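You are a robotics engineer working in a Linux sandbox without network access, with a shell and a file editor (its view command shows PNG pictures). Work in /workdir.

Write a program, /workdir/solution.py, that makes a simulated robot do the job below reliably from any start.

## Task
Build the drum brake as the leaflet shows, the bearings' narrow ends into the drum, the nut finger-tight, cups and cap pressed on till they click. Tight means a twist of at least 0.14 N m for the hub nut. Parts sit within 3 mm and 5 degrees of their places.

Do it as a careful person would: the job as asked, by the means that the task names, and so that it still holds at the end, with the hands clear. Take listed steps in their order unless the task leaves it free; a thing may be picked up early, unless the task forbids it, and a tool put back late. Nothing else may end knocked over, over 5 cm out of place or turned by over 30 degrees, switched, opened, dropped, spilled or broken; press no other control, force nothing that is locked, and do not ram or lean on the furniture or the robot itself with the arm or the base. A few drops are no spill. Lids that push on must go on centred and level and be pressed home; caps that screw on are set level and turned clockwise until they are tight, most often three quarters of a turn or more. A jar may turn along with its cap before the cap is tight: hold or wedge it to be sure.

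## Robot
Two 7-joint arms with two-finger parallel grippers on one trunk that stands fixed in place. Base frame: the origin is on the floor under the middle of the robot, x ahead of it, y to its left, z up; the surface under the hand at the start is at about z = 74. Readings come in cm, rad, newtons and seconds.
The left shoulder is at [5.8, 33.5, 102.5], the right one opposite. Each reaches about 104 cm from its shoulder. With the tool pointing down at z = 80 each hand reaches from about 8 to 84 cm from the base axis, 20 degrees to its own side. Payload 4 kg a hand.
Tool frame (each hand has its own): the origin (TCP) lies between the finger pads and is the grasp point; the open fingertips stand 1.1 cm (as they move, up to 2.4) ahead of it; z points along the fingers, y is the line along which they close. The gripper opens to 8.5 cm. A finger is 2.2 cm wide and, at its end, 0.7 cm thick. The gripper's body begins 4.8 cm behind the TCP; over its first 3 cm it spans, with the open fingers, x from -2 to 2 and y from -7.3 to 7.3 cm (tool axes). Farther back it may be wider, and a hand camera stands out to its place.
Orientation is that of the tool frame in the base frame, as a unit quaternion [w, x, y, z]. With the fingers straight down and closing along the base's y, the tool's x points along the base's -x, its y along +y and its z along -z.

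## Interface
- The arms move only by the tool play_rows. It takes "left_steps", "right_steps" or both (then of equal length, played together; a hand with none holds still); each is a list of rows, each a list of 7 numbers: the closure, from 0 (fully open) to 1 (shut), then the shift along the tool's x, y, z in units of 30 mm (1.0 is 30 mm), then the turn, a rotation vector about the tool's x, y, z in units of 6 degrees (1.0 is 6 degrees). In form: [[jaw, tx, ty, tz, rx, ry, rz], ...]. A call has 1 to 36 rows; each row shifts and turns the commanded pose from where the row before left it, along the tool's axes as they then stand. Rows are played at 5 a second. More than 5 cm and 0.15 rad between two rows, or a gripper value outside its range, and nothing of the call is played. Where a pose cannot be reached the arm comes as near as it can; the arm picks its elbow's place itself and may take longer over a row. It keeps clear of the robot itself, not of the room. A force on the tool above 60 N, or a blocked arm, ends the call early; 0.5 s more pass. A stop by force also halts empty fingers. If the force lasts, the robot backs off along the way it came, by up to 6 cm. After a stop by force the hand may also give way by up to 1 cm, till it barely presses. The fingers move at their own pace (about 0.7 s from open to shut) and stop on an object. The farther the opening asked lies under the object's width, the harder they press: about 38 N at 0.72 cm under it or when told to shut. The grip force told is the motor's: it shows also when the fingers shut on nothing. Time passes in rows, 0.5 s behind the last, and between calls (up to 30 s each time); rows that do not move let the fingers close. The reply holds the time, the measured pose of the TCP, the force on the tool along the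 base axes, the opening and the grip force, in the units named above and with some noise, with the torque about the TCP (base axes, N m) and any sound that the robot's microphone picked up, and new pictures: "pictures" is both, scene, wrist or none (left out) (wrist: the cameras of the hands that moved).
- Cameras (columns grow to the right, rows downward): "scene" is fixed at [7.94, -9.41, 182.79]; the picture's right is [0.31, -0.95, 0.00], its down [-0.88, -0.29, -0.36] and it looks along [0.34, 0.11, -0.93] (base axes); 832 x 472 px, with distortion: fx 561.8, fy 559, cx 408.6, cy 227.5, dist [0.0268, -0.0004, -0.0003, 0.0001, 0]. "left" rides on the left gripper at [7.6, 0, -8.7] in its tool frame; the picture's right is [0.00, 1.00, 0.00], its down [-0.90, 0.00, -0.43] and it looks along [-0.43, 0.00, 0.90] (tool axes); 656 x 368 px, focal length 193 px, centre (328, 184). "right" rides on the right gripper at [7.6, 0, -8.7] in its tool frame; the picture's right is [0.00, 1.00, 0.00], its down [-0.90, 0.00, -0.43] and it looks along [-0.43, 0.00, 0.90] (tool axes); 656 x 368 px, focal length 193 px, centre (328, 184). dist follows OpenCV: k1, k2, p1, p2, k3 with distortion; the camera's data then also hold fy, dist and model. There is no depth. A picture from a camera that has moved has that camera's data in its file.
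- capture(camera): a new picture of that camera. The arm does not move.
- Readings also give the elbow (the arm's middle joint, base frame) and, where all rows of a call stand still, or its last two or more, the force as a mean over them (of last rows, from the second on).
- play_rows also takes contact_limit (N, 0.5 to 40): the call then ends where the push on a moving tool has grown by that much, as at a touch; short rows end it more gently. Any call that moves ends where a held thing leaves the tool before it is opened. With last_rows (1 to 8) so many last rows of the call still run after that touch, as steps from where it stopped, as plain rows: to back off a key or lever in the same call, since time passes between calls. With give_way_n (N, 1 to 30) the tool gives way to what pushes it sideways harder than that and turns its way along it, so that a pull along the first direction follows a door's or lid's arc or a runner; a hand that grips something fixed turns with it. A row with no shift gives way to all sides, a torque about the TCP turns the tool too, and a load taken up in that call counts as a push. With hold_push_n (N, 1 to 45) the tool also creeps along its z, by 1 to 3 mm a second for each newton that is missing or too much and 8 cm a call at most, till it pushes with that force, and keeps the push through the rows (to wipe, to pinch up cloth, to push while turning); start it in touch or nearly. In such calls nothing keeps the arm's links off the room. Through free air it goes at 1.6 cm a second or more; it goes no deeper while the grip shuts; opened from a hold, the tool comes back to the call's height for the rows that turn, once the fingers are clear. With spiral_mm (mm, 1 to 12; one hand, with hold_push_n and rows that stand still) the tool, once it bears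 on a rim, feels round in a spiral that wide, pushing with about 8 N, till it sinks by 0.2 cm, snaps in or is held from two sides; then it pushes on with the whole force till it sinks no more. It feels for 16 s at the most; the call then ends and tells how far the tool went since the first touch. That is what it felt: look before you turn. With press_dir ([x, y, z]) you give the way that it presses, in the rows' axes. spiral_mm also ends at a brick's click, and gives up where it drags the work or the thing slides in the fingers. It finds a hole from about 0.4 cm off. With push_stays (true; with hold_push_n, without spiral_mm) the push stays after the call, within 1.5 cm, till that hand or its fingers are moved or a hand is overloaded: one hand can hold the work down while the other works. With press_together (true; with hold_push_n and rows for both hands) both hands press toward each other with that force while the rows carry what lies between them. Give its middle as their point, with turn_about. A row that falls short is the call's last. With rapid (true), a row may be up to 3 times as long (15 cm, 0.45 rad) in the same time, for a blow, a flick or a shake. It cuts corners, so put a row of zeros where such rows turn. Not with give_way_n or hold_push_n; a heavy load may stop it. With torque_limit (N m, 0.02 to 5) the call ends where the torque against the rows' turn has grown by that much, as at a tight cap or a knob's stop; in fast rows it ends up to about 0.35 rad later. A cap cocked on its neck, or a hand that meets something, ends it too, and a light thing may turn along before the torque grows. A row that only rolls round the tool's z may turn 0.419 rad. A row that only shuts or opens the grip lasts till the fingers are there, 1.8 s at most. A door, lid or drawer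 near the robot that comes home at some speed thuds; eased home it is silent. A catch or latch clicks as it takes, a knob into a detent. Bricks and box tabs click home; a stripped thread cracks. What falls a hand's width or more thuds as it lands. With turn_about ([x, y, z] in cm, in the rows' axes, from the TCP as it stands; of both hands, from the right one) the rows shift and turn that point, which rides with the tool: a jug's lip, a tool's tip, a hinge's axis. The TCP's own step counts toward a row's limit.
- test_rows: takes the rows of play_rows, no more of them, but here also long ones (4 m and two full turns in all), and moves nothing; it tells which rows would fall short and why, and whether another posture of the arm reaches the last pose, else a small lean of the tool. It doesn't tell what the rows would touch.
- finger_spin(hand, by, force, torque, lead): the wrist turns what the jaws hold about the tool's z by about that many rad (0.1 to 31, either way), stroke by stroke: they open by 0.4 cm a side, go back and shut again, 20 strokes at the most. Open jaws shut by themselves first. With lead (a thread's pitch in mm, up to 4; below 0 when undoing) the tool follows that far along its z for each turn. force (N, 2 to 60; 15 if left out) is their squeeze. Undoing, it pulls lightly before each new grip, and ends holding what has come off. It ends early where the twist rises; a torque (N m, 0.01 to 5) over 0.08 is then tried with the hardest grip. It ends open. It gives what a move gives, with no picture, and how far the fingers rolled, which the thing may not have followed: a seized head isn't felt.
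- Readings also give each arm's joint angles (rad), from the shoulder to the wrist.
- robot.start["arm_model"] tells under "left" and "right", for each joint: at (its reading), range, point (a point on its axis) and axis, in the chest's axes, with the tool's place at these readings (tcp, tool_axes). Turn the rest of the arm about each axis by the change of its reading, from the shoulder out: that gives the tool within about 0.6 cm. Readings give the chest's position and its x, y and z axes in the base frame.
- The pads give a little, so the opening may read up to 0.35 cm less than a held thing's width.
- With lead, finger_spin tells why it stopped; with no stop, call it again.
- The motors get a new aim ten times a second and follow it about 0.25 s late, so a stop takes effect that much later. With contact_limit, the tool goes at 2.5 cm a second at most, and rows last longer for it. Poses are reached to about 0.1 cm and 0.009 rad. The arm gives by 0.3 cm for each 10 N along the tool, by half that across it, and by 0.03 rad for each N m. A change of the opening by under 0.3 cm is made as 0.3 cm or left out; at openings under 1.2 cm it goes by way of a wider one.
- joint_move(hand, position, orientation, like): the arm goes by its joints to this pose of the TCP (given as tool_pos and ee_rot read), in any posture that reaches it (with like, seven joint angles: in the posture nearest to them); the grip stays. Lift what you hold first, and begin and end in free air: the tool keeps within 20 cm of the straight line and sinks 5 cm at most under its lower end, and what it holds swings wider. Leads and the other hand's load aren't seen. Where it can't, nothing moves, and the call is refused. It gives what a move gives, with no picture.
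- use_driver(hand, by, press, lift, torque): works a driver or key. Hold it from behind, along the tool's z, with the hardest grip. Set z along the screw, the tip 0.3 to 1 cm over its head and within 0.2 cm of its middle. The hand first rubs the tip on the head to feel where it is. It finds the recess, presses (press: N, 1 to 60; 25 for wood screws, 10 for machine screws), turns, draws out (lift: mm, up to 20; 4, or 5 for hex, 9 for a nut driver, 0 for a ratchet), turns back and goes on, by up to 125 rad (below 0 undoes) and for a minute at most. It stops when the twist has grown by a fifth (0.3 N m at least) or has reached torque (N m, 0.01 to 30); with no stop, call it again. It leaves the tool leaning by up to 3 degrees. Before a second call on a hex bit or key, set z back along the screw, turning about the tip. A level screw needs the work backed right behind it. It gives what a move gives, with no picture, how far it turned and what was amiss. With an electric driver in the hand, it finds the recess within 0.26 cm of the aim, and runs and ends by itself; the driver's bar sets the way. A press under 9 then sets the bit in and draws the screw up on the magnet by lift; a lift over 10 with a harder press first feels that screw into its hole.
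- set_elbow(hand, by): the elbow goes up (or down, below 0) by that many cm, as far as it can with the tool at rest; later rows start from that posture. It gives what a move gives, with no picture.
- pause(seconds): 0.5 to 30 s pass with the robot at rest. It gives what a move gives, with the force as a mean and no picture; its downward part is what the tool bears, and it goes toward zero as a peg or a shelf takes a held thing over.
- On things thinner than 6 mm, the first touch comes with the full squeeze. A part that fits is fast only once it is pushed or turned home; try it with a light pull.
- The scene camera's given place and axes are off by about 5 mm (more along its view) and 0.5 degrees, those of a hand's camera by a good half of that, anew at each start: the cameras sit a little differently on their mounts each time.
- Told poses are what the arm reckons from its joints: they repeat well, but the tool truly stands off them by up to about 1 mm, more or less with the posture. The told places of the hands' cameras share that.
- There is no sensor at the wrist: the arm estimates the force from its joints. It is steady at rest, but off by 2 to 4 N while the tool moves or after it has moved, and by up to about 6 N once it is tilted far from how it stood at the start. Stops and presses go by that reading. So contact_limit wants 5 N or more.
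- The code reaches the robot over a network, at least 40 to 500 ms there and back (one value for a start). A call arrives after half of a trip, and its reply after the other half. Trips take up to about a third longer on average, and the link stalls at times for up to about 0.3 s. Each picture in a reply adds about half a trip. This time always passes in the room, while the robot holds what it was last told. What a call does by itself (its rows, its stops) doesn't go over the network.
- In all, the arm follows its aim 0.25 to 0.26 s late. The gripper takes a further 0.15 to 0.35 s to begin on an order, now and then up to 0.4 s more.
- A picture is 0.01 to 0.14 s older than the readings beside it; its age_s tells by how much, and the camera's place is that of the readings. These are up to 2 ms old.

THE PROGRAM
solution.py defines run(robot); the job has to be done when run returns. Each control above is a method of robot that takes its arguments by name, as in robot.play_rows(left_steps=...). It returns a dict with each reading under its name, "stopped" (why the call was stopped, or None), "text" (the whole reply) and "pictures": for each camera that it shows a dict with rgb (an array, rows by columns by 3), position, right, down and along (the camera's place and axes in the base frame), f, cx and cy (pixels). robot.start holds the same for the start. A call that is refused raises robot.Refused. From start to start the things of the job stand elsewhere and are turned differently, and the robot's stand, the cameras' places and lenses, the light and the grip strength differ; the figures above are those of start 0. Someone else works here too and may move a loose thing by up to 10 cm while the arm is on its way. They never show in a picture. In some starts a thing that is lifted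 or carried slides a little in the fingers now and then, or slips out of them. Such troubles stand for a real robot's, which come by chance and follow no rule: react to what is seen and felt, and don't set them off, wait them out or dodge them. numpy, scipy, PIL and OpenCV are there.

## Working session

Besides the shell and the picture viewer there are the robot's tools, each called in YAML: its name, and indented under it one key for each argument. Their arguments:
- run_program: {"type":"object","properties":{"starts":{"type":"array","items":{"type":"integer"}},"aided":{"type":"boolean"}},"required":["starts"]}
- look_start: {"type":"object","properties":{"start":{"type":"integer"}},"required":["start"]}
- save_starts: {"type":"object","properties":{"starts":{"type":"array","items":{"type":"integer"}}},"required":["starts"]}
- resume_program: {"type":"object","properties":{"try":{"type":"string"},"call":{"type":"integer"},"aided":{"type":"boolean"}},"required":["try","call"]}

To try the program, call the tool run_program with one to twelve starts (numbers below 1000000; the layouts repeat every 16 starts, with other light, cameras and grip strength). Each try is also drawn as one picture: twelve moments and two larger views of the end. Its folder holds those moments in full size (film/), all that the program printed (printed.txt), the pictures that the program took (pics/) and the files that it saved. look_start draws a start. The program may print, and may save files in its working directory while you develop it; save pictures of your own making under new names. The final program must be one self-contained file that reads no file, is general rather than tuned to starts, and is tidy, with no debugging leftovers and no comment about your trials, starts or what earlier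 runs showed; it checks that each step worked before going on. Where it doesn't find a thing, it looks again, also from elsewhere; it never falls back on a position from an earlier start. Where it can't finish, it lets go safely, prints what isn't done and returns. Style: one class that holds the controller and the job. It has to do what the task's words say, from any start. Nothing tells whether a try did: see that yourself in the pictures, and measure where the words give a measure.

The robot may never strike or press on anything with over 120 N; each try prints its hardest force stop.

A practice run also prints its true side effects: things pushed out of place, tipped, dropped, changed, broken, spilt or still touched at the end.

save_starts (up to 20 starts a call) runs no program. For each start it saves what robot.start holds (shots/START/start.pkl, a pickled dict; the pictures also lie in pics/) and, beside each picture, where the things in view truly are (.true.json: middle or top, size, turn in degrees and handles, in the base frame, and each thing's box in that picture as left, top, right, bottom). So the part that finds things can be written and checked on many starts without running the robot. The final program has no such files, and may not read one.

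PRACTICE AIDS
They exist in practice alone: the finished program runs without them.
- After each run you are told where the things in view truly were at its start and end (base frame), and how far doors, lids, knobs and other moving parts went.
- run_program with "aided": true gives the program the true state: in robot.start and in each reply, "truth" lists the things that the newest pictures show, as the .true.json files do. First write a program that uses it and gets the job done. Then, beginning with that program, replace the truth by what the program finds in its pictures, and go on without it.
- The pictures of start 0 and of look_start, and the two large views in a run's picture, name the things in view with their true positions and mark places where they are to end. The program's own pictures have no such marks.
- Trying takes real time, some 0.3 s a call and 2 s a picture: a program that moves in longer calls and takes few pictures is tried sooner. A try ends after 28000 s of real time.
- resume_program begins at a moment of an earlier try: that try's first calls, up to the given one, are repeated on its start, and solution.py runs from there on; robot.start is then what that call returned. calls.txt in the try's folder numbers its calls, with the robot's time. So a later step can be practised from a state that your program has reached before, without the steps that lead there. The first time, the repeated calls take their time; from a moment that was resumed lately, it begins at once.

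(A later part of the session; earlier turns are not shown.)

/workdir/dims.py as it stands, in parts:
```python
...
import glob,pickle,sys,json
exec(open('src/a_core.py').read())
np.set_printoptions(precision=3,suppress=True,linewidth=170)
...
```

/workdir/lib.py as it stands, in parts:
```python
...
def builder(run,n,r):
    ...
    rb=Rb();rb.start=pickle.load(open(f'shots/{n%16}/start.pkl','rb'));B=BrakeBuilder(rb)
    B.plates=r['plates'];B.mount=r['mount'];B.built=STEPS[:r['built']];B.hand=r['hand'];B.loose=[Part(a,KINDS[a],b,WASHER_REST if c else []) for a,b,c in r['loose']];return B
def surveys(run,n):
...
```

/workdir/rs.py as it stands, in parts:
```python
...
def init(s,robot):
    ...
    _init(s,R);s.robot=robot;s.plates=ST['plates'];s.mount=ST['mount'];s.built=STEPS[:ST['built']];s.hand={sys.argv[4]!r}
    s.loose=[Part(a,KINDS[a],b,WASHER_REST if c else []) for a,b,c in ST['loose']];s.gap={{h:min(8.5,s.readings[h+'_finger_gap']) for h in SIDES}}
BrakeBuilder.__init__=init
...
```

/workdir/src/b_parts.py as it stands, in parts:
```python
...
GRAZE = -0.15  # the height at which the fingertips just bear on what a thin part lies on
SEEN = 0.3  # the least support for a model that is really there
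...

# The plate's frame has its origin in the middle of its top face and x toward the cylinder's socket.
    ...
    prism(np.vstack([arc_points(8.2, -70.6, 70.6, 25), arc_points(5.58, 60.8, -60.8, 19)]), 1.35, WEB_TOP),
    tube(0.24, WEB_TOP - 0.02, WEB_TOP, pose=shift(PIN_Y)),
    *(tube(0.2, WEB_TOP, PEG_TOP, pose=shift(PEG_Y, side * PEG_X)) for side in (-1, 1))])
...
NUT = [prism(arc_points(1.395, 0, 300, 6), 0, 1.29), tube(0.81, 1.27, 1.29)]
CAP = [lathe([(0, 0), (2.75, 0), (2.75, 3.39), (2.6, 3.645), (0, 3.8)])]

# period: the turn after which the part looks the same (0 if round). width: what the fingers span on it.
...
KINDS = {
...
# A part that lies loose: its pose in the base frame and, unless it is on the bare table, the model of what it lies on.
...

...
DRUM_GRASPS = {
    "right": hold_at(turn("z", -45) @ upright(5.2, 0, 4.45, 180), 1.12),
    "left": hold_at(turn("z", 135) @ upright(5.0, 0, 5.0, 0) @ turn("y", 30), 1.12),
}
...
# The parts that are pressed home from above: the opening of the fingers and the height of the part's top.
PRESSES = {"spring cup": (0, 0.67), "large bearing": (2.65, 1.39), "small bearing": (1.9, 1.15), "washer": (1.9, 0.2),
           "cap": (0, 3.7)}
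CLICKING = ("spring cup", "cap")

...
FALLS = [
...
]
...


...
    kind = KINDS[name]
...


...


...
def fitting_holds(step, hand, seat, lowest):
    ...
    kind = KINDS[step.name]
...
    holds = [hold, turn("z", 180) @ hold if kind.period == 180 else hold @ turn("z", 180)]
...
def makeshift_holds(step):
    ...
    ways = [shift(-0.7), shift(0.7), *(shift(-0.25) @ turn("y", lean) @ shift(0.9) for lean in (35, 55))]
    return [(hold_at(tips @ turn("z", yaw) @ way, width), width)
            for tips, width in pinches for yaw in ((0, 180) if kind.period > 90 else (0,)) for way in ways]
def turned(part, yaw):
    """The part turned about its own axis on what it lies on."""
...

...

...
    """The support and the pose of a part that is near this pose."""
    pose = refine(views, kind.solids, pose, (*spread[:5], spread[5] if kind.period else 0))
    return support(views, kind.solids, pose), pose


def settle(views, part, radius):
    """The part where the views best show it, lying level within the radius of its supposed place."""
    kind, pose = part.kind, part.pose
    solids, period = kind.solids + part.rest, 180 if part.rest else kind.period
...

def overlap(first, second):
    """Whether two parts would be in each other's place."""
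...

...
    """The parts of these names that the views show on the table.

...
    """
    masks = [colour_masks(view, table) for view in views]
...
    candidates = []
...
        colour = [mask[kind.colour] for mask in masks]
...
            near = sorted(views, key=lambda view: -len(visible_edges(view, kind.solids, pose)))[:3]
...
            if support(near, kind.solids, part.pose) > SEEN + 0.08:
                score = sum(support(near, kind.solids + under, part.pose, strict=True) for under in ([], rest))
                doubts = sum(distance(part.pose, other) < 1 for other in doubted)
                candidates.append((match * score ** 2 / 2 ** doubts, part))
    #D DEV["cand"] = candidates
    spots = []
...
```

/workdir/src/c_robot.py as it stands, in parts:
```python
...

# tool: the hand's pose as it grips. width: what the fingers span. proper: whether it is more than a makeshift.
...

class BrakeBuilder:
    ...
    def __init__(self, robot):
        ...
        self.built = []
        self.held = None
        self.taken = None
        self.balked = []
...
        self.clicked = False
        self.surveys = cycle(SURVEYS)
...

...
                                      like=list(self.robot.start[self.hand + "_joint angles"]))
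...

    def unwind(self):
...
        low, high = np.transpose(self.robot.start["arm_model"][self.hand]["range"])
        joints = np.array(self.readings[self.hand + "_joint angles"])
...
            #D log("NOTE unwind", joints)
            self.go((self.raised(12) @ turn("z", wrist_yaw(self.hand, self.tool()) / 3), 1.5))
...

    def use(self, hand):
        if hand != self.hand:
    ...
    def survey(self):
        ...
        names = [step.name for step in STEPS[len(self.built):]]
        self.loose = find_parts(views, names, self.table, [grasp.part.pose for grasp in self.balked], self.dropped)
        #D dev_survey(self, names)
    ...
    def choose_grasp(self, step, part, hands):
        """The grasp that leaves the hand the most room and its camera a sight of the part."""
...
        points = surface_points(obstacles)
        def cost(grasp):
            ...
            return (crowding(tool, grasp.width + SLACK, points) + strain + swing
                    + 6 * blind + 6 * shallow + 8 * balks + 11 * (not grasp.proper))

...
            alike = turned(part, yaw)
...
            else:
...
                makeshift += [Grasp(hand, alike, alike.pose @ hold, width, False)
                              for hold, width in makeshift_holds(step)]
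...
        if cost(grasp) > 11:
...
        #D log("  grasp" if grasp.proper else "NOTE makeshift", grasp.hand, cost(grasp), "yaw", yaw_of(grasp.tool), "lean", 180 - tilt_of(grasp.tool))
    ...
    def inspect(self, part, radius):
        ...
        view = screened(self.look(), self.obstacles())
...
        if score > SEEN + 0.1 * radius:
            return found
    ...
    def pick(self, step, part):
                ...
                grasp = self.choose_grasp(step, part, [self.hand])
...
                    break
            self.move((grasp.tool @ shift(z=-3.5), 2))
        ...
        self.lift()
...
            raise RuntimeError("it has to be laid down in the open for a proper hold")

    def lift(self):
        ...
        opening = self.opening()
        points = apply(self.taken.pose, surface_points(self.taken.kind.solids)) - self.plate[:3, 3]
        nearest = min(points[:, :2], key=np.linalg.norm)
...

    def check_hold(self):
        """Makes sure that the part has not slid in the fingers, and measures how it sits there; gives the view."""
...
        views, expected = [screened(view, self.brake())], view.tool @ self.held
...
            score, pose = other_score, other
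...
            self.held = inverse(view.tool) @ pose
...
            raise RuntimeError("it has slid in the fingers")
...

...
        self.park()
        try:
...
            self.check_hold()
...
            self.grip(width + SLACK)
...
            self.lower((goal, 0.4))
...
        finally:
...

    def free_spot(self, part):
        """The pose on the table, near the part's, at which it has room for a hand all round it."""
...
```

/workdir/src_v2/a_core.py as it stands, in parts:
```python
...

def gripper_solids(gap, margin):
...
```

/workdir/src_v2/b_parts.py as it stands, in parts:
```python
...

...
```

```bash
cd /workdir && cp -r src src_v2 && python3 - <<'E'
import re
p='src/b_parts.py';s=open(p).read()
s=s.replace('"washer": (1.9, 0.3)','"washer": (1.9, 0.2)')
s=s.replace('''# period: the turn after which the part looks the same (0 if round). width: what the fingers span on it.
Kind = namedtuple("Kind", "solids period colour width")''','''# period: the turn after which the part looks the same (0 if round). width: what the fingers span on it.
# fall: how it lies, if that is not the right way up.
Kind = namedtuple("Kind", "solids period colour width fall", defaults=[None])''')
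s=s.replace('Part = namedtuple("Part", "name pose rest")','Part = namedtuple("Part", "name kind pose rest")')
s=s.replace('''CLICKING = ("spring cup", "cap")
''','''CLICKING = ("spring cup", "cap")

# The ways in which a dropped part may come to lie. lie: its pose in a level frame on the table.
# first: the fingertips' pose in that frame, and the width, with which one hand picks it up.
# second: the same in the part's own frame for the other hand, which takes it over the right way up.
Fall = namedtuple("Fall", "name period lie first second")
FALLS = [
    Fall("wheel cylinder", 360, shift(z=1.135) @ turn("y", 85) @ shift(z=-1.71),
         (upright(0, 0, 0.35, 0), 5.3), (upright(0, 0, 0.9, 90), 2.27)),
    Fall("shoe", 360, shift(z=3) @ turn("y", 180), (upright(0, 1.5, 1.85, 0), 0.75), (upright(0, 1.5, 1.85, 0), 0.75)),
    Fall("shoe", 360, shift(0, -1.5, 1.85) @ turn("x", -90),
         (upright(-2.3, 0, 0.06, 0), 2.95), (upright(3.2, 0.9, 1.85, -22), 0.75)),
    Fall("strut", 360, shift(-0.6, 0, 0.7) @ turn("y", 90),
         (upright(0, -2.6, 0.06, 90), 1.0), (upright(0, 2.6, 0.06, 90), 0.85)),
    *(Fall("return spring", 360, shift(z=0.6) @ turn("y", roll) @ shift(z=-0.6),
           (upright(0, -2.6, 0.06, 90), 1.2), (upright(0, 2.6, 0.06, 90), 1.2)) for roll in (100, 180)),
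    Fall("large bearing", 0, shift(z=1.4) @ turn("y", 180), (upright(0, 0, 0.1, 0), 4.5), (upright(0, 0, -0.4, 90), 4.5)),
    Fall("small bearing", 0, shift(z=1.15) @ turn("y", 180),
         (upright(0, 0, GRAZE, 0), 3.75), (upright(0, 0, 0.1, 90), 3.85)),
    Fall("cap", 0, shift(z=3.8) @ turn("y", 180), (upright(0, 0, 1.6, 0), 5.45), (upright(0, 0, 1.6, 90), 5.45)),
    Fall("cap", 360, shift(-1.8, 0, 2.75) @ turn("y", 90),
         (upright(0, 0, 1.9, 0), 5.45), (upright(0, 0, 1.6, 90), 5.45)),
]
MEETING = shift(42, 0, 100)  # where one hand passes a part to the other


def ways_to_lie(name):
    """The kinds of a part that has been dropped: the right way up or fallen over."""
    kind = KINDS[name]
    return [kind] + [Kind(placed(fall.lie, kind.solids), fall.period, kind.colour, fall.first[1], fall)
                     for fall in FALLS if fall.name == name]


def hold_at(tips, width):
    """The tool's pose that has its fingertips at this pose as they span the width."""
    return tips @ shift(z=-tip_reach(width))


def offering(hand, other):
    """The pose in which a hand holds a part out to the other one, given that one's pose in its own frame."""
    inward = (0, 0, 1) - other[:3, 2]
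    down = (0, 0, 1) + other[:3, 2] if other[2, 2] > -0.8 else (-1, 0, 0)
    axes = Rotation.align_vectors([(0, -SIDES[hand], 0), (0, 0, -1)], [inward, down])[0]
    return MEETING @ nudge([0, 0, 0, *axes.as_rotvec()]) @ shift(*-other[:3, 3] / 2)
''')
s=s.replace("hold = upright(*step.tips[:2], max(step.tips[2], lowest), step.yaw) @ shift(z=-tip_reach(kind.width))","hold = hold_at(upright(*step.tips[:2], max(step.tips[2], lowest), step.yaw), kind.width)")
s=s.replace('''(tips @ turn("z", yaw) @ way @ shift(z=-tip_reach(width)), width)''','''(hold_at(tips @ turn("z", yaw) @ way, width), width)''')
s=s.replace('''turn("z", -45) @ upright(5.2, 0, 4.45, 180) @ shift(z=-tip_reach(1.12)),''','''hold_at(turn("z", -45) @ upright(5.2, 0, 4.45, 180), 1.12),''')
s=s.replace('''turn("z", 135) @ upright(5.0, 0, 5.0, 0) @ turn("y", 30) @ shift(z=-tip_reach(1.12)),''','''hold_at(turn("z", 135) @ upright(5.0, 0, 5.0, 0) @ turn("y", 30), 1.12),''')
s=s.replace('''    return Part(part.name, part.pose @ turn("z", yaw), placed(turn("z", -yaw), part.rest))''','''    return part._replace(pose=part.pose @ turn("z", yaw), rest=placed(turn("z", -yaw), part.rest))''')
s=s.replace("KINDS[part.name]","part.kind")
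a=s.index("def find_parts(");b=s.index('    #D DEV["cand"]')
s=s[:a]+'''def find_parts(views, names, table, doubted, dropped):
    """The parts of these names that the views show on the table.

    Finds at the doubted poses count for less. Parts with the dropped names may have fallen over.
    """
    masks = [colour_masks(view, table) for view in views]
    models = [(name, kind, []) for name in dict.fromkeys(names) for kind in ways_to_lie(name)
              if name in dropped or not kind.fall]
    models += [(name, KINDS[name], WASHER_REST) for name in names if name == "washer"]
    candidates = []
    for name, kind, rest in models:
        colour = [mask[kind.colour] for mask in masks]
        for match, pose in likely_places(views, colour, kind.solids, kind.period, table + REST_HEIGHT * bool(rest)):
            near = sorted(views, key=lambda view: -len(visible_edges(view, kind.solids, pose)))[:3]
            part = settle(near, Part(name, kind, pose, rest), 0.8)
            if support(near, kind.solids, part.pose) > SEEN + 0.08:
                score = sum(support(near, kind.solids + under, part.pose, strict=True) for under in ([], rest))
                doubts = sum(distance(part.pose, other) < 1 for other in doubted)
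                candidates.append((match * score ** 2 / 2 ** doubts, part))
'''+s[b:]
open(p,'w').write(s)

p='src/c_robot.py';s=open(p).read()
s=s.replace("KINDS[part.name]","part.kind").replace("KINDS[self.taken.name]","self.taken.kind")
s=s.replace('''        self.balked = []
        self.clicked''','''        self.balked = []
        self.dropped = set()
        self.clicked''')
s=s.replace('''            self.held = None
            raise RuntimeError("it slipped out of the fingers")''','''            self.held = None
            self.dropped.add(self.taken.name)
            raise RuntimeError("it slipped out of the fingers")''')
a=s.index("    def unwind(self):");b=s.index("    def use(self, hand):")
s=s[:a]+'''    def swing(self, goal):
        """Goes to the goal by the joints, in the posture nearest to the arm's first one."""
        x, y, z, w = Rotation.from_matrix(goal[:3, :3]).as_quat().tolist()
        reply = self.robot.joint_move(hand=self.hand, position=goal[:3, 3].tolist(), orientation=[w, x, y, z],
                                      like=list(self.robot.start[self.hand + "_joint angles"]))
        if self.note(reply, [self.hand]):
            raise RuntimeError(reply["stopped"])

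    def unwind(self):
        """Where a joint has come to its end or the hand lies on its side, swings the arm back to its parking place."""
        low, high = np.transpose(self.robot.start["arm_model"][self.hand]["range"])
        joints = np.array(self.readings[self.hand + "_joint angles"])
        if np.minimum(joints - low, high - joints)[4:].min() < 0.04 or tilt_of(self.tool()) < 120:
            #D log("NOTE unwind", joints)
            self.go((self.raised(12) @ turn("z", wrist_yaw(self.hand, self.tool()) / 3), 1.5))
            self.swing(PARKING[self.hand])

'''+s[b:]
s=s.replace("[grasp.part.pose for grasp in self.balked])","[grasp.part.pose for grasp in self.balked], self.dropped)")
s=s.replace('''    def locate(self, views, name, pose, spread):
        """The support and the pose of a part that is near this pose."""
        kind = KINDS[name]
        pose = refine(views, kind.solids, pose, (*spread[:5], spread[5] if kind.period else 0))
        return support(views, kind.solids, pose), pose

''','')
s=s.replace("self.locate(views, step.name, trial,","locate(views, KINDS[step.name], trial,")
a=s.index("        direct, makeshift = [], []");b=s.index("        grasp = min(direct, key=cost)")
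s=s[:a]+'''        proper, makeshift = [], []
        for hand, yaw in product(hands, range(0, 360, kind.period or 10)):
            alike = turned(part, yaw)
            if kind.fall:
                holds = [hold_at(*kind.fall.first) @ turn("z", flip) for flip in (0, 180)]
            else:
                lowest = -REST_HEIGHT if part.rest and yaw % 180 == 90 else GRAZE
                holds = fitting_holds(step, hand, self.plate @ step.seat, lowest)
                makeshift += [Grasp(hand, alike, alike.pose @ hold, width, False)
                              for hold, width in makeshift_holds(step)]
            proper += [Grasp(hand, alike, alike.pose @ hold, kind.width, True) for hold in holds]
'''+s[b:]
s=s.replace('''        grasp = min(direct, key=cost)
        if cost(grasp) > 11:
            grasp = min(grasp, *makeshift, key=cost)''','''        grasp = min(proper, key=cost)
        if cost(grasp) > 11:
            grasp = min([grasp] + makeshift, key=cost)''')
s=s.replace("kind, obstacles = KINDS[step.name], self.obstacles()","kind, obstacles = part.kind, self.obstacles()")
s=s.replace('''direct: whether the part can be fitted like that.
Grasp = namedtuple("Grasp", "hand part tool width direct")''','''proper: whether it is more than a makeshift.
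Grasp = namedtuple("Grasp", "hand part tool width proper")''').replace("grasp.direct","grasp.proper")
a=s.index("        found = settle([view], part, radius)");b=s.index("        if score > SEEN + 0.1 * radius:")
s=s[:a]+'''        guesses = [part]
        if radius and part.name in self.dropped:
            guesses = [turned(part, yaw)._replace(kind=kind) for kind in ways_to_lie(part.name)
                       for yaw in range(0, kind.period or 1, 180)]
        found = max((settle([view], guess, radius) for guess in guesses),
                    key=lambda guess: support([view], guess.kind.solids, guess.pose, strict=True))
        score = support([view], found.kind.solids, found.pose)
        #D len(guesses) > 1 and log("NOTE lies", [support([view], g.kind.solids, settle([view], g, radius).pose, True) for g in guesses])
        #D log("  inspect", radius, score, len(visible_edges(view, part.kind.solids, part.pose)), "moved", six(inverse(part.pose) @ found.pose)[[0, 1, 5]], tru(part.name, found.pose), six(found.pose)[[0, 1, 5]])
'''+s[b:]
s=s.replace('''                if angle_between(grasp.tool, self.tool()) < 15:
                    break''','''                if angle_between(grasp.tool, self.tool()) < 15 and self.gap[self.hand] == grasp.width + SLACK:
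                    break''')
s=s.replace('''        if not grasp.proper:
            self.taken = part._replace(rest=[])
            raise''','''        if part.kind.fall:
            self.turn_over()
        if part.kind.fall or not grasp.proper:
            self.taken = self.taken._replace(rest=[])
            raise''')
a=s.index("        name, view = self.taken.name, self.look()");b=s.index("    def free_spot(self, part):")
s=s[:a]+'''        kind, view = self.taken.kind, self.look()
        views, expected = [screened(view, self.brake())], view.tool @ self.held
        score, pose = locate(views, kind, expected, (0.1, 0.1, 0.04, 1, 1, 1))
        other = sweep(views[0], kind.solids, [expected], 1.3, 0.05, view.tool[:3, [0, 2]].T)[1]
        other_score, other = locate(views, kind, other, (0.2, 0.2, 0.2, 1, 2, 2))
        #D log("  hold", score, other_score - score, six(inverse(expected) @ pose), tru(self.taken.name, pose), six(inverse(expected) @ other), "at", pose[:3, 3], feel(self))
        if other_score > max(score, SEEN) + 0.1:
            score, pose = other_score, other
        if score > FAINT:
            self.held = inverse(view.tool) @ pose
        if score <= FAINT or distance(pose, expected) > 0.19 or angle_between(pose, expected) > 6:
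            raise RuntimeError("it has slid in the fingers")
        return screened(view, placed(pose, kind.solids))

    def turn_over(self):
        """Passes a part that had fallen over to the other hand, which takes it the right way up."""
        part, fall = self.taken, self.taken.kind.fall
        keeper, other = sorted(SIDES, key=lambda hand: hand != self.hand)
        hold, width = hold_at(*fall.second), fall.second[1]
        offer = offering(keeper, self.held @ fall.lie @ hold)
        self.park()
        try:
            self.swing(offer)
            self.check_hold()
            pose = self.plates[other] @ inverse(self.plate) @ self.tool() @ self.held @ fall.lie
            goal = max(pose @ hold, pose @ hold @ turn("z", 180), key=lambda tool: tool[0, 0] + tool[2, 0])
            self.hand = other
            self.grip(width + SLACK)
            self.swing(goal @ shift(z=-14))
            self.move((goal @ shift(z=-4), 2))
            self.lower((goal, 0.4))
            #D log("NOTE met", six(inverse(goal) @ self.tool())[:3], feel(self))
            if distance(self.tool(), goal) > 0.4 or abs(self.grip(width - 1) - width) > 0.3:
                raise RuntimeError("the other hand missed it")
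            self.held, self.taken = inverse(self.tool()) @ pose, part._replace(kind=KINDS[part.name])
            keeper, other = other, keeper
        finally:
            self.hand = other
            self.grip(self.opening() + SLACK)
            self.go((self.aim[other] @ shift(z=-4), 1), (self.aim[other] @ shift(z=-14), 3))
            for self.hand in (other, keeper):
                self.swing(PARKING[self.hand])

'''+s[b:]
open(p,'w').write(s)
p='src/b_parts.py';s=open(p).read()
s=s.replace('''SEEN = 0.3  # the least support for a model that is really there
''','''SEEN = 0.3  # the least support for a model that is really there
FAINT = 0.2  # the same for a part that the fingers can feel as well
''')
s=s.replace('''def settle(views, part, radius):''','''def locate(views, kind, pose, spread):
    """The support and the pose of a part that is near this pose."""
    pose = refine(views, kind.solids, pose, (*spread[:5], spread[5] if kind.period else 0))
    return support(views, kind.solids, pose), pose


def settle(views, part, radius):''')
open(p,'w').write(s)
for p in('lib.py','rs.py'):
    s=open(p).read();s=s.replace("Part(a,b,WASHER","Part(a,KINDS[a],b,WASHER");open(p,'w').write(s)
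E
./mk.sh dev; wc -l runs/018_start*/calls.txt; python3 - <<'E'
import pickle,glob
for n in (3,4,8):
    R=pickle.load(open(f'/workdir/runs/018_start{n}/views.pkl','rb'));print(n,R[-1].keys() if n==3 else '')
    T={}
    for r in [r for r in R if 'truths' in r['by']][-2:]:
        for t in r['truth']: T[t['name'],tuple(t['centre'])]=t['tilt']
    print(r['call'],[(k[0],k[1],v) for k,v in T.items() if v>5])
E
```

```text
1507 solution.py
  425 runs/018_start3/calls.txt
  399 runs/018_start4/calls.txt
  236 runs/018_start6/calls.txt
  423 runs/018_start8/calls.txt
 1483 total
3 dict_keys(['pic', 'call', 'hand', 'tool', 'camera', 'focal', 'centre', 'gap', 'truth', 'by', 'plates', 'mount', 'built', 'held', 'loose'])
378 [('wheel cylinder', (34.2, -35.8, 75.2), 85), ('lined shoe', (65.6, 31.6, 75.5), 180), ('lined shoe', (52.3, 36.3, 77.0), 90), ('hold-down spring', (32.0, -10.5, 74.5), 180), ('adjuster strut', (31.1, 32.0, 74.8), 83), ('large bearing', (40.1, -34.7, 74.7), 180), ('spring cup', (33.2, -18.8, 74.8), 90), ('spring cup', (37.7, -2.1, 74.4), 180), ('hub nut', (38.1, -37.5, 75.2), 90), ('grease cap', (65.0, -45.6, 75.9), 180)]
4 
399 []
8 
368 [('wheel cylinder', (18.4, -3.2, 5.7), 87), ('lined shoe', (58.5, 25.1, 77.0), 90), ('hold-down spring', (41.5, 18.7, 74.7), 90), ('lined shoe', (56.2, 46.4, 75.5), 180), ('hold-down spring', (-9.0, 6.9, 14.7), 90), ('return spring', (44.4, 41.9, 74.6), 180), ('large bearing', (39.5, -14.6, 75.7), 28), ('spring cup', (15.7, 14.5, 5.0), 180), ('grease cap', (56.4, -32.4, 75.9), 180)]
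```

```bash
cd /workdir && cat > t13.py <<'E'
from lib import *
for f in FALLS:
    o=[]
    for flip in (0,180):
        a=hold_at(*f.first)@turn('z',flip);b=hold_at(*f.second);A=offering('left',inverse(a)@f.lie@b);pose=A@inverse(a)@f.lie
        B=max(pose@b,pose@b@turn('z',180),key=lambda t:t[0,0]+t[2,0])
        pts=apply(A,surface_points(gripper_solids(f.first[1]+1.3,0)+[block(3.5,4.5,-13,-6.5,shift(6.5))]))
        S=surface_points(KINDS[f.name].solids)
        r=lambda v:','.join(f'{x:.1f}'.replace('0.0','0').replace('-0,','0,') for x in v+1e-6)
        o.append(f"Az {r(A[:3,2])} Ax {r(A[:3,0])} Bx {r(B[:3,0])} c{crowding(B,f.second[1]+1.3,pts)}")
    print(f.name,round(apply(f.lie,S)[:,2].min(),2),*o,sep=' | ')
E
python3 t13.py; python3 - <<'E'
import pickle
print(pickle.load(open('/workdir/runs/018_start3/views.pkl','rb'))[-1]['loose'][:1])
E
```

```text
[('hold-down spring', array([[ 0.60181502,  0.79863551,  0.        , 34.4       ],
       [-0.79863551,  0.60181502,  0.        ,  4.1       ],
       [ 0.        ,  0.        ,  1.        , 74.05      ],
       [ 0.        ,  0.        ,  0.        ,  1.        ]]))]Traceback (most recent call last):
  File "/workdir/t13.py", line 1, in <module>
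    from lib import *
  File "/workdir/lib.py", line 5, in <module>
    exec(compile(re.sub(r'(?m)^( *)#D ',r'\1',src) if '-D' in sys.argv else src,'solution_src','exec'))
    ~~~~^^^^^^^^^^^^^^^^^^^^^^^^^^^^^^^^^^^^^^^^^^^^^^^^^^^^^^^^^^^^^^^^^^^^^^^^^^^^^^^^^^^^^^^^^^^^^^^
  File "solution_src", line 555, in <module>
NameError: name 'hold_at' is not defined
```

```bash
cd /workdir && python3 - <<'E'
p='src/b_parts.py';s=open(p).read()
a=s.index("def hold_at(");b=s.index("def offering(");h=s[a:b];s=s[:a]+s[b:];open(p,'w').write(s)
p='src/a_core.py';s=open(p).read();s=s.replace("def gripper_solids(",h+"def gripper_solids(");open(p,'w').write(s)
s=open('rs.py').read().replace("for a,b,c in ST['loose']]","for a,b,c in [q for q in ST['loose'] if len(q)==3]]");open('rs.py','w').write(s)
E
python3 t13.py; cat > v/turn.txt <<'E'
s.dropped={f.name for f in FALLS};s.hand='left';s.park();s.hand='right';s.park();s.survey()
log('NOTE found',[(p.name[:9],FALLS.index(p.kind.fall) if False else [f is p.kind.fall for f in FALLS].index(True) if p.kind.fall else '-',p.pose[:2,3].round()) for p in s.loose if p.name in s.dropped])
for p in [p for p in s.loose if p.kind.fall]:
    s.loose=[q for q in s.loose if q is not p];log('STEP',p.name,0);keep=s.loose
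    try: s.pick([x for x in STEPS if x.name==p.name][0],p)
    except (RuntimeError,s.robot.Refused) as e: log('SETBACK',e)
    s.recover()
    if s.loose: s.look();log('NOTE now',tru(p.name,s.loose[0].pose))
    else: s.loose=keep+[p]
E
python3 rs.py 18 3 424 left < v/turn.txt
```

```text
wheel cylinder | 0.0 | Az 0,-0.7,-0.7 Ax 0,0.7,-0.7 Bx 1.0,0,0 c0 | Az 0,-0.7,-0.7 Ax 0,-0.7,0.7 Bx 1.0,0,0 c0
shoe | -0.0 | Az 0,-1.0,0 Ax 0,0,1.0 Bx 0,0,1.0 c1 | Az 0,-1.0,0 Ax 0,0,1.0 Bx 0,0,1.0 c1
shoe | 0.0 | Az 0,-0.7,-0.7 Ax 1.0,0,0 Bx 0.9,-0.3,-0.3 c0 | Az 0,-0.7,-0.7 Ax -1.0,0,0 Bx 0.9,-0.3,-0.3 c0
strut | -0.02 | Az 0,-0.7,-0.7 Ax -1.0,0,0 Bx 1.0,0,0 c0 | Az 0,-0.7,-0.7 Ax 1.0,0,0 Bx 1.0,0,0 c0
return spring | -0.05 | Az 0,-0.8,-0.6 Ax -1.0,0,0 Bx 1.0,0,0 c0 | Az 0,-0.8,-0.6 Ax 1.0,0,0 Bx 1.0,0,0 c0
return spring | 0.06 | Az 0,-1.0,0 Ax 0,0,1.0 Bx 0,0,1.0 c0 | Az 0,-1.0,0 Ax 0,0,1.0 Bx 0,0,1.0 c0
large bearing | 0.06 | Az 0,-1.0,0 Ax 0,0,1.0 Bx 1.0,0,0 c0 | Az 0,-1.0,0 Ax 0,0,1.0 Bx 1.0,0,0 c0
small bearing | 0.02 | Az 0,-1.0,0 Ax 0,0,1.0 Bx 1.0,0,0 c0 | Az 0,-1.0,0 Ax 0,0,1.0 Bx 1.0,0,0 c0
cap | 0.15 | Az 0,-1.0,0 Ax 0,0,1.0 Bx 1.0,0,0 c0 | Az 0,-1.0,0 Ax 0,0,1.0 Bx 1.0,0,0 c0
cap | 0.0 | Az 0,-0.7,-0.7 Ax 0,0.7,-0.7 Bx 1.0,0,0 c0 | Az 0,-0.7,-0.7 Ax 0,-0.7,0.7 Bx 1.0,0,0 c0
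1527 solution.py
```

resume_program:
  try: "018_start3"
  call: 424
  aided: true

```text
start 3: the program ran to its end; ended at 1057 s after 139 calls; force stops 0; side effects: br inner was dropped, not set down; br outer was dropped, not set down; br shoe was dropped, not set down; br cylinder was dropped, not set down; br shoe was dropped, not set down; picture: runs/029_start3/film.png
truly, at the start (base frame, cm): wheel cylinder middle [41.4, -19.8, 75.8], turned -58.0 degrees; lined shoe middle [64.8, 21.0, 75.5], turned 83.0 degrees; hold-down spring middle [36.1, 2.7, 74.5], turned -81.0 degrees; lined shoe middle [52.6, 33.4, 75.5], turned 106.0 degrees; hold-down spring middle [31.9, -5.6, 74.5], turned -88.0 degrees; adjuster strut middle [35.0, 24.7, 74.8], turned -84.0 degrees; return spring middle [39.6, 16.0, 74.6], turned -97.0 degrees; large bearing middle [41.3, -28.5, 74.7], turned -103.0 degrees; hub drum middle [62.2, -20.5, 77.3], turned -85.0 degrees; small bearing middle [34.2, -26.5, 74.6], turned -90.0 degrees; thrust washer middle [50.7, -35.0, 75.3], turned -66.0 degrees; spring cup middle [39.3, -13.6, 74.4], turned -93.0 degrees; spring cup middle [43.9, -7.3, 74.4], turned -66.0 degrees; hub nut middle [37.2, -34.5, 74.6], turned -117.0 degrees; grease cap middle [67.8, -37.4, 75.9], turned -83.0 degrees; washer rest middle [50.7, -35.0, 74.6], turned -66.0 degrees
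truly, at the end (base frame, cm):
```

```bash
cd /workdir && python3 sm.py 29 | sed -E 's/[0-9]+ NOTE odd[^;]*;//g; s/\b0\.([0-9])/.\1/g' | cut -c1-520
```

```text
runs/029_start3 last: cap 
   : 15 missing [shoe spring cup nut];          15 NOTE found [[wheel cyl 0 [34.00 -36.00]] [shoe 1 [66.00 31.00]] [strut 3 [31.00 32.00]] [return sp - [40.00 27.00]] [large bea 6 [40.00 -35.00]] [small bea - [32.00 -27.00]] [cap 8 [65.00 -46.00]]]; 
   wheel cylinder: 15 no hand can get at it; 
   shoe: 19 NOTE lies [.60 .06 .63 .02 .09 .08]; 34 it has slid in the fingers; 42 NOTE now ; 
   strut: 44 NOTE lies [.14 .62 .38]; 59 NOTE met [-.10 -.03 .03] F[.60 -.90 -.50] gap 2.2; 66 it has to be laid down in th; 74 NOTE now ; 
   large bearing: 76 NOTE lies [.19 .53]; 91 NOTE met [-.05 -.04 -.01] F[2.50 -3.20 -.70] gap 5.8; 98 it has to be laid down in th; 106 NOTE now ; 
   cap: 109 NOTE lies [.55 .70 .19 .17]; 124 NOTE met [.09 .00 .04] F[2.60 -3.60 -.20] gap 6.8; 131 it has to be laid down in th; 139 NOTE now ;
```

```bash
cd /workdir && ./o.sh 29 3 19 42 260 | grep -E "hold|put down|>>" | sed -E 's/F\[.*\]//'; cat > t10.py <<'E'
from lib import *
ims=[gam(rgb_of(29,3,rec(29,3,c)))[60:330,148:508] for c in (19,34,74,106,139)]
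r=[r for r in recs(29,3) if r['hand']=='left'][0];ims.append(gam(rgb_of(29,3,r))[60:330,100:460])
grid(ims,3,k=1)
E
python3 t10.py
```

```text
c26  t785 hold .73 .00 [.01 -.01 -.01 -.02 -.07 -.49] TRUE [65.7, 31.7] foot 75.0 yaw -71.0 tilt 180 [.01 -.01 -.04 -.11 .01 -.48] at [66.03 30.63 75.04]  gap .76
c29  t799 hold .78 .11 [.06 .09 -.07 1.58 -1.60 -.94] TRUE [44.6, -.6] foot 92.1 yaw 179.0 tilt 90 [.02 .05 -.59 1.06 -.03 -.06] at [43.41 -1.60 99.89]  gap .76
c38  t824 put down [65.00 31.00 74.06] -.08  gap .76Traceback (most recent call last):
  File "/workdir/t10.py", line 2, in <module>
    ims=[gam(rgb_of(29,3,rec(29,3,c)))[60:330,148:508] for c in (19,34,74,106,139)]
                         ~~~^^^^^^^^
  File "/workdir/lib.py", line 15, in rec
    def rec(run,start,call,hand=None): return [r for r in recs(run,start) if r['call']==call and hand in(None,r['hand'])][0]
                                              ~~~~~~~~~~~~~~~~~~~~~~~~~~~~~~~~~~~~~~~~~~~~~~~~~~~~~~~~~~~~~~~~~~~~~~~~~~~^^^
IndexError: list index out of range
```

View /workdir/v/a.png

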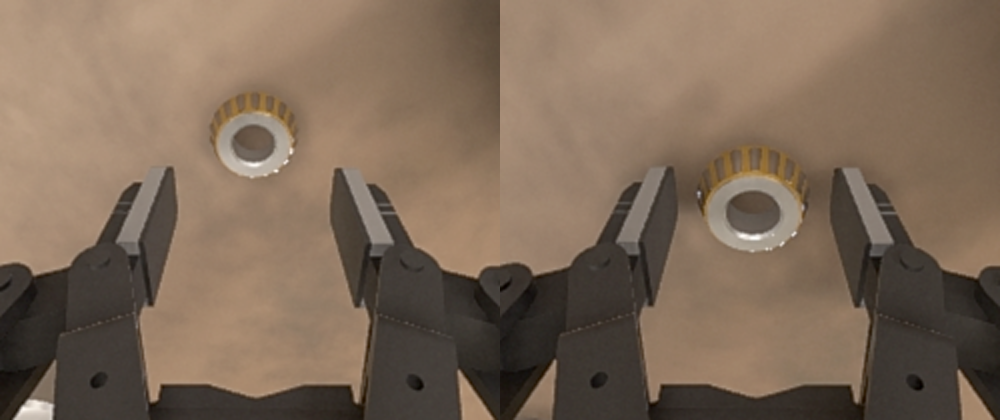

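```bash
cd /workdir && sed -i 's/(19,34,74,106,139)/(19,29,74,106,139)/' t10.py && python3 t10.py; python3 - <<'E'
import pickle
for r in pickle.load(open('/workdir/runs/029_start3/views.pkl','rb')):
    if r['call']>=42: print(r['call'],r['truth'] and [(t['name'][:9],t['tilt']) for t in r['truth'] if t['name'] in('adjuster strut','large bearing','grease cap')],end='; ')
E
```

```text
42 []; 44 []; 47 []; 51 []; 54 []; 74 []; 76 []; 79 []; 83 []; 86 []; 106 []; 109 []; 112 []; 116 []; 119 []; 139 []; Traceback (most recent call last):
  File "/workdir/t10.py", line 2, in <module>
    ims=[gam(rgb_of(29,3,rec(29,3,c)))[60:330,148:508] for c in (19,29,74,106,139)]
             ~~~~~~^^^^^^^^^^^^^^^^^^
  File "/workdir/lib.py", line 11, in rgb_of
    return np.array(Image.open(f"{d}/pics/{N[r['pic']]:03d}_{r['hand']}.png").convert('RGB'))
                    ~~~~~~~~~~^^^^^^^^^^^^^^^^^^^^^^^^^^^^^^^^^^^^^^^^^^^^^^^
    fp = builtins.open(filename, "rb")
FileNotFoundError: [Errno 2] No such file or directory: 'runs/029_start3/pics/592_left.png'
```

View /workdir/v/a.png

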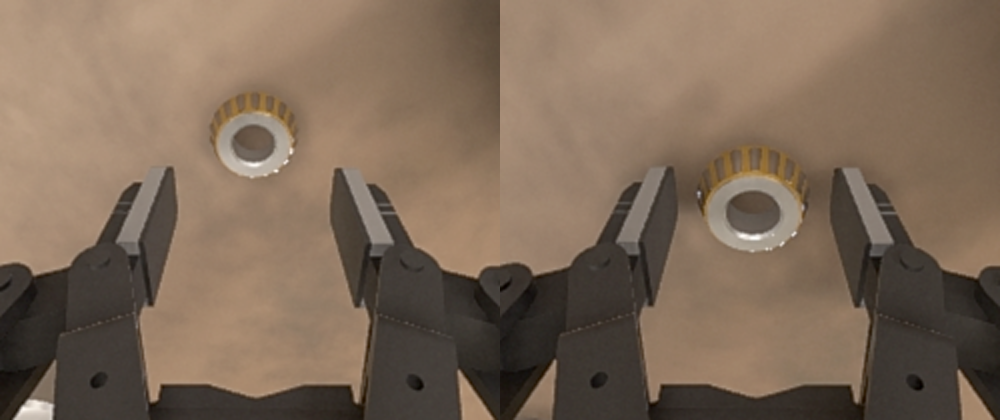

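```bash
cd /workdir && sed -i "s/N\[r\['pic'\]\]/N[r['pic']-(len(N)==recs(run,start)[-1]['pic'])]/" lib.py && python3 t10.py && echo ok
```

```text
ok
```

View /workdir/v/a.png

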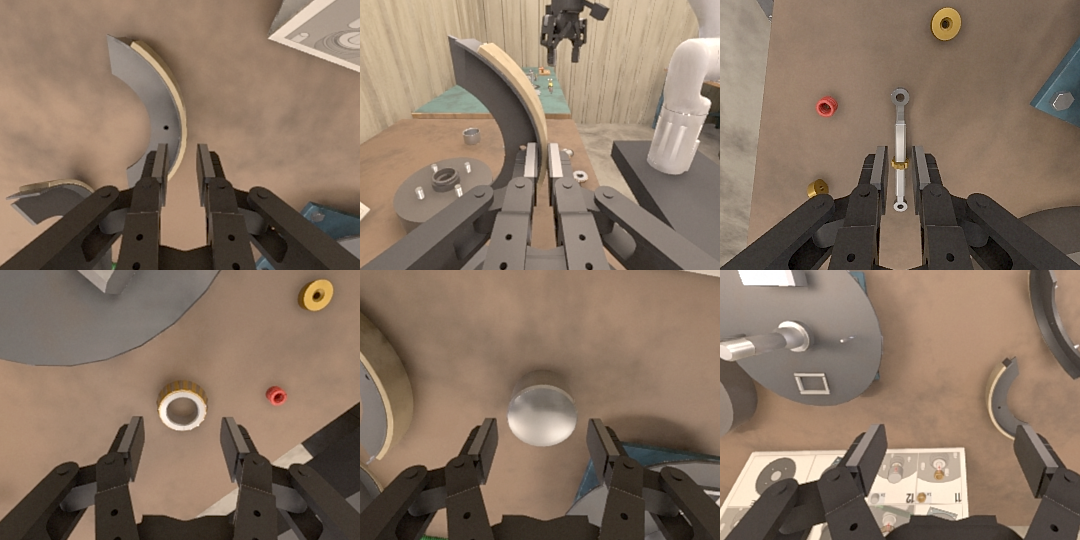

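```bash
cd /workdir; cat > t14.py <<'E'
from lib import *
o={}
def sc(run,n,r,part):
    v=screened(mkview(run,n,r),brake_of(r));G=[turned(part,y)._replace(kind=k) for k in ways_to_lie(part.name) for y in range(0,k.period or 1,180)]
    G=[settle([v],g,1.) for g in G];s=np.array([support([v],g.kind.solids,g.pose,True) for g in G]);c=np.array([len(visible_edges(v,g.kind.solids,g.pose)) for g in G])
    return s,(s-.2)*c/c[0]
for d in sorted(glob.glob('runs/028_*')+glob.glob('runs/025_*3*')):
    run,n=map(int,re.findall(r'\d+',d));R=recs(run,n)
    for k in (0,1,2,7,8,9,11,14):
        I=[i for i,r in enumerate(R) if r['built']==k and 'check_hold' in r['by']]
        if not I: continue
        i=I[0];pose=R[i-1]['tool']@R[i]['held'];pose=shift(*pose[:3,3])@turn('z',yaw_of(pose));nm=STEPS[k].name
        s,t=sc(run,n,R[i-2],Part(nm,KINDS[nm],pose,[]));o.setdefault(nm,[]).append((s[0]-s[1:].max(),t[0]-t[1:].max()))
for k,v in o.items(): v=np.array(v);print(k,len(v),np.sort(v[:,0])[[0,1,2,-1]],np.sort(v[:,1])[[0,1,2,-1]])
R=recs(29,3)
for c,nm in((19,'shoe'),(44,'strut'),(76,'large bearing'),(109,'cap')):
    i=[r['call'] for r in R].index(c);pose=R[i+1]['tool']@R[i+2]['held'];pose=shift(*pose[:3,3])@turn('z',yaw_of(pose));print(nm,*sc(29,3,R[i],Part(nm,KINDS[nm],pose,[])))
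print(*sc(28,29,rec(28,29,390),Part('small bearing',KINDS['small bearing'],shift(51.6,-18.4,74.05),[])))
E
python3 t14.py
```

```text
wheel cylinder 11 [0.15 0.17 0.19 0.28] [0.15 0.17 0.19 0.28]
shoe 22 [-0.03 -0.03 -0.02 -0.  ] [0.01 0.02 0.02 0.05]
strut 11 [0.22 0.23 0.24 0.39] [0.21 0.23 0.24 0.39]
return spring 11 [0.08 0.1  0.11 0.2 ] [0.07 0.1  0.1  0.19]
large bearing 11 [0.23 0.28 0.31 0.36] [0.23 0.28 0.31 0.36]
small bearing 11 [0.25 0.3  0.31 0.41] [0.25 0.3  0.3  0.41]
cap 10 [0.18 0.24 0.24 0.35] [0.2  0.25 0.25 0.35]
shoe [0.6  0.07 0.63 0.02 0.09 0.08] [ 0.4  -0.14  0.38 -0.15 -0.11 -0.11]
strut [0.19 0.61 0.39] [-0.01  0.41  0.14]
large bearing [0.2  0.54] [-0.    0.32]
cap [0.55 0.7  0.2  0.25] [ 0.35  0.36 -0.    0.04]
[0.26 0.54] [0.06 0.39]
```

```bash
cd /workdir && python3 - <<'E'
p='src/b_parts.py';s=open(p).read()
s=s.replace("    tube(0.24, WEB_TOP - 0.02, WEB_TOP, pose=shift(PIN_Y)),","    *(tube(0.24, low, low + 0.02, pose=shift(PIN_Y)) for low in (1.35, WEB_TOP - 0.02)),")
open(p,'w').write(s)
E
cat > t15.py <<'E'
from lib import *
def sc(run,n,R,i):
    pose=R[i+1]['tool']@R[i+2]['held'];pose=shift(*pose[:3,3])@turn('z',yaw_of(pose));o=[]
    for r in R[i:i+2]:
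        v=screened(mkview(run,n,r),brake_of(r));G=[settle([v],Part('shoe',k,pose,[]),1.) for k in ways_to_lie('shoe')[:2]]
        w=screened(v,placed(G[0].pose,SHOE[:3]));ne=len(visible_edges(w,SHOE[-2:],G[0].pose))
        c=[len(visible_edges(v,g.kind.solids,g.pose)) for g in G];s=[support([v],g.kind.solids,g.pose,True) for g in G]
        o+=[support([w],SHOE[-2:],G[0].pose),ne,c[0]-c[1],(s[0]-.2)*c[0]-(s[1]-.2)*c[1]]
    return o
O=[]
for d in sorted(glob.glob('runs/028_*')+glob.glob('runs/025_*')):
    run,n=map(int,re.findall(r'\d+',d));R=recs(run,n)
    for k in (1,2): O.append(sc(run,n,R,[i for i,r in enumerate(R) if r['built']==k and 'check_hold' in r['by']][0]-2))
print(np.percentile(O,[0,10,50,100],axis=0))
R=recs(29,3);print(np.array(sc(29,3,R,[r['call'] for r in R].index(19))))
E
python3 t15.py
```

```text
[[ 0.25 30.   29.   -0.51  0.15 32.   31.   -3.32]
 [ 0.3  30.   30.   -0.21  0.18 32.   32.   -2.02]
 [ 0.37 30.   30.    1.58  0.34 32.   32.    0.99]
 [ 0.6  30.   32.    7.59  0.5  32.   33.    4.46]]
[ 0.01 30.   30.   -6.31  0.03 32.   32.   -4.99]
```

```bash
cd /workdir && python3 - <<'E'
p='src/b_parts.py';s=open(p).read()
s=s.replace("CAP = [lathe([(0, 0), (2.75, 0),","CAP = [lathe([(0, 3.35), (2.4, 3.35), (2.4, 0), (2.75, 0),")
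s=s.replace('''    Fall("shoe", 360, shift(0, -1.5, 1.85) @ turn("x", -90),
         (upright(-2.3, 0, 0.06, 0), 2.95), (upright(3.2, 0.9, 1.85, -22), 0.75)),''','''    *(Fall("shoe", 360, shift(0, -1.5, 1.85) @ turn("x", -90) @ turn("z", rock),
           (upright(-2.3, 0, 0.06, 0), 2.95), (upright(3.2, 0.9, 1.85, -22), 0.75)) for rock in (-7, 7)),''')
s=s.replace('''def overlap(first, second):''','''def evidence(view, part):
    """How much speaks for the part lying like this. Unlike its support, it grows with each edge that is borne out."""
    count = len(visible_edges(view, part.kind.solids, part.pose))
    return count * (support([view], part.kind.solids, part.pose, strict=True) - 0.1)


def overlap(first, second):''')
open(p,'w').write(s)
p='src/c_robot.py';s=open(p).read()
s=s.replace('''        found = max((settle([view], guess, radius) for guess in guesses),
                    key=lambda guess: support([view], guess.kind.solids, guess.pose, strict=True))''','''        found = max((settle([view], guess, radius) for guess in guesses), key=lambda guess: evidence(view, guess))''')
s=s.replace("[support([view], g.kind.solids, settle([view], g, radius).pose, True) for g in guesses]","[round(evidence(view, settle([view], g, radius))) for g in guesses]")
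s=s.replace('''    def check_hold(self):
        """Makes sure that the part has not slid in the fingers, and measures how it sits there; gives the view."""''','''    def check_hold(self, slide=0.19):
        """Measures how the part sits in the fingers and makes sure that it has not slid too far; gives the view."""''')
s=s.replace("distance(pose, expected) > 0.19 or","distance(pose, expected) > slide or")
s=s.replace('''            self.swing(offer)
            self.check_hold()''','''            self.swing(offer)
            self.check_hold(slide=1)''')
open(p,'w').write(s)
E
cat > t15.py <<'E'
from lib import *
R=recs(29,3);i=[r['call'] for r in R].index(109);pose=R[i+1]['tool']@R[i+2]['held'];pose=shift(*pose[:3,3]);v=mkview(29,3,R[i])
for r,d in((2.3,3.35),(2.4,3.35),(2.5,3.35),(2.6,3.35),(2.4,3.0),(2.4,3.6)):
    KINDS['cap']=KINDS['cap']._replace(solids=[lathe([(0,d),(r,d),(r,0),(2.75,0),(2.75,3.39),(2.61,3.645),(0,3.8)])])
    print(r,d,[round(evidence(v,settle([v],Part('cap',k,pose,[]),1.))) for k in ways_to_lie('cap')])
R=recs(18,4)
for r in R:
    L=[(t['name'],t['centre'],t['tilt']) for t in r['truth'] if t['tilt']>5 and t['name'] in('grease cap','return spring')]
    if 255<r['call']<290 and L: print(r['call'],r['hand'],r['by'][-2],L)
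E
python3 t15.py; python3 rs.py 18 8 422 left < v/turn.txt
```

```text
2.3 3.35 [101, 94, 14]
2.4 3.35 [101, 121, 14]
2.5 3.35 [101, 132, 14]
2.6 3.35 [101, 141, 14]
2.4 3.0 [101, 117, 14]
2.4 3.6 [101, 119, 14]
261 right run [('return spring', [36.8, 28.7, 74.6], 103), ('grease cap', [63.4, -38.0, 76.8], 90)]
263 right pick [('return spring', [36.8, 28.7, 74.6], 103), ('grease cap', [63.4, -38.0, 76.8], 90)]
266 right build [('return spring', [36.8, 28.7, 74.6], 103), ('grease cap', [63.4, -38.0, 76.8], 90)]
270 right pick [('return spring', [36.8, 28.7, 74.6], 103), ('grease cap', [63.4, -38.0, 76.8], 90)]
277 right run [('return spring', [36.8, 28.7, 74.6], 103), ('grease cap', [63.4, -38.0, 76.8], 90)]
279 right pick [('return spring', [36.8, 28.7, 74.6], 103), ('grease cap', [63.4, -38.0, 76.8], 90)]
282 right build [('return spring', [36.8, 28.7, 74.6], 103), ('grease cap', [63.4, -38.0, 76.8], 90)]
286 right pick [('return spring', [36.8, 28.7, 74.6], 103), ('grease cap', [63.4, -38.0, 76.8], 90)]
1532 solution.py
```

resume_program:
  try: "018_start8"
  call: 422

```text
start 8: the program ran to its end; ended at 1022 s after 118 calls; force stops 0; side effects: br spring is still touched; br shoe was dropped, not set down; br shoe was dropped, not set down; br cylinder was dropped, not set down; br outer was dropped, not set down; br cap was dropped, not set down; picture: runs/030_start8/film.png
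truly, at the start (base frame, cm): wheel cylinder middle [31.6, -10.9, 75.8], turned -70.0 degrees; lined shoe middle [56.4, 19.0, 75.5], turned 69.0 degrees; hold-down spring middle [41.6, 19.0, 74.5], turned -82.0 degrees; lined shoe middle [57.1, 35.0, 75.5], turned 106.0 degrees; hold-down spring middle [30.5, 11.0, 74.5], turned -66.0 degrees; adjuster strut middle [33.1, 26.9, 74.8], turned -81.0 degrees; return spring middle [44.2, 34.5, 74.6], turned -88.0 degrees; large bearing middle [38.2, -11.9, 74.7], turned -70.0 degrees; hub drum middle [56.9, -19.8, 77.3], turned -114.0 degrees; small bearing middle [36.4, -23.1, 74.6], turned -91.0 degrees; thrust washer middle [42.1, -40.1, 75.3], turned -107.0 degrees; spring cup middle [30.4, 4.1, 74.4], turned -119.0 degrees; spring cup middle [34.7, -0.2, 74.4], turned -91.0 degrees; hub nut middle [40.5, -33.8, 74.6], turned -128.0 degrees; grease cap middle [57.2, -40.5, 75.9], turned -99.0 degrees
truly, at the end (base frame, cm): wheel cylinder middle [18.7, -3.8, 5.7], turned -75.0 degrees; lined shoe middle [33.2, -21.9, 75.5], turned 40.0 degrees; hold-down spring middle [41.5, 18.7, 74.7], turned 7.0 degrees; lined shoe middle [34.3, -6.8, 75.5], turned -92.0 degrees; adjuster strut middle [31.8, 34.3, 74.8], turned -81.0 degrees; return spring middle [40.1, 6.1, 74.6], turned -83.0 degrees; large bearing middle [39.5, -14.6, 75.7], turned -81.0 degrees; hub drum middle [56.9, -19.8, 77.3], turned -114.0 degrees; small bearing middle [41.5, -15.7, 74.6], turned -94.0 degrees; spring cup middle [36.4, 0.8, 74.4], turned -178.0 degrees; grease cap middle [56.4, -32.4, 75.9], turned 117.0 degrees
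```

```bash
cd /workdir && python3 sm.py 30 | sed -E 's/[0-9]+ NOTE odd[^;]*;//g; s/\b0\.([0-9])/.\1/g' | cut -c1-420
```

```text
runs/030_start8 last: large bearing 
   : 15 missing [wheel cylinder hold-down spring spring cup small bearing]; 15 NOTE found [[shoe 1 [56.00 45.00]] [shoe 2 [58.00 25.00]] [strut - [32.00 34.00]] [return sp 6 [44.00 42.00]] [large bea 7 [40.00 -15.00]] [cap - [57.00 -32.00]]]; 
   shoe: 17 NOTE lies [302 -18 304 -3 -15 7 3 -16]; 32 NOTE met [-.06 .04 -.06] F[-1.90 -.90 1.00] gap 2.03; 39 it has to be laid down in th; 47 NOTE now ; 50 NOTE lies [-14 -27 -12 -19 146 99 96 155]; 65 NOTE met [.02 -.07 .01] F[-2.00 -.80 -.30] gap 1.99; 71 it found no way there; nothi; 79 NOTE now ; 
   return spring: 82 NOTE lies [61 39 24 95 95]; 97 NOTE met [-.01 -.04 -.09] F[-1.90 -1.30 1.50] gap 2.53; 104 it has to be laid down in th; 113 NOTE now ; 
   large bearing: 115 NOTE lies [9 6]; 115 it is no longer where it was;
```

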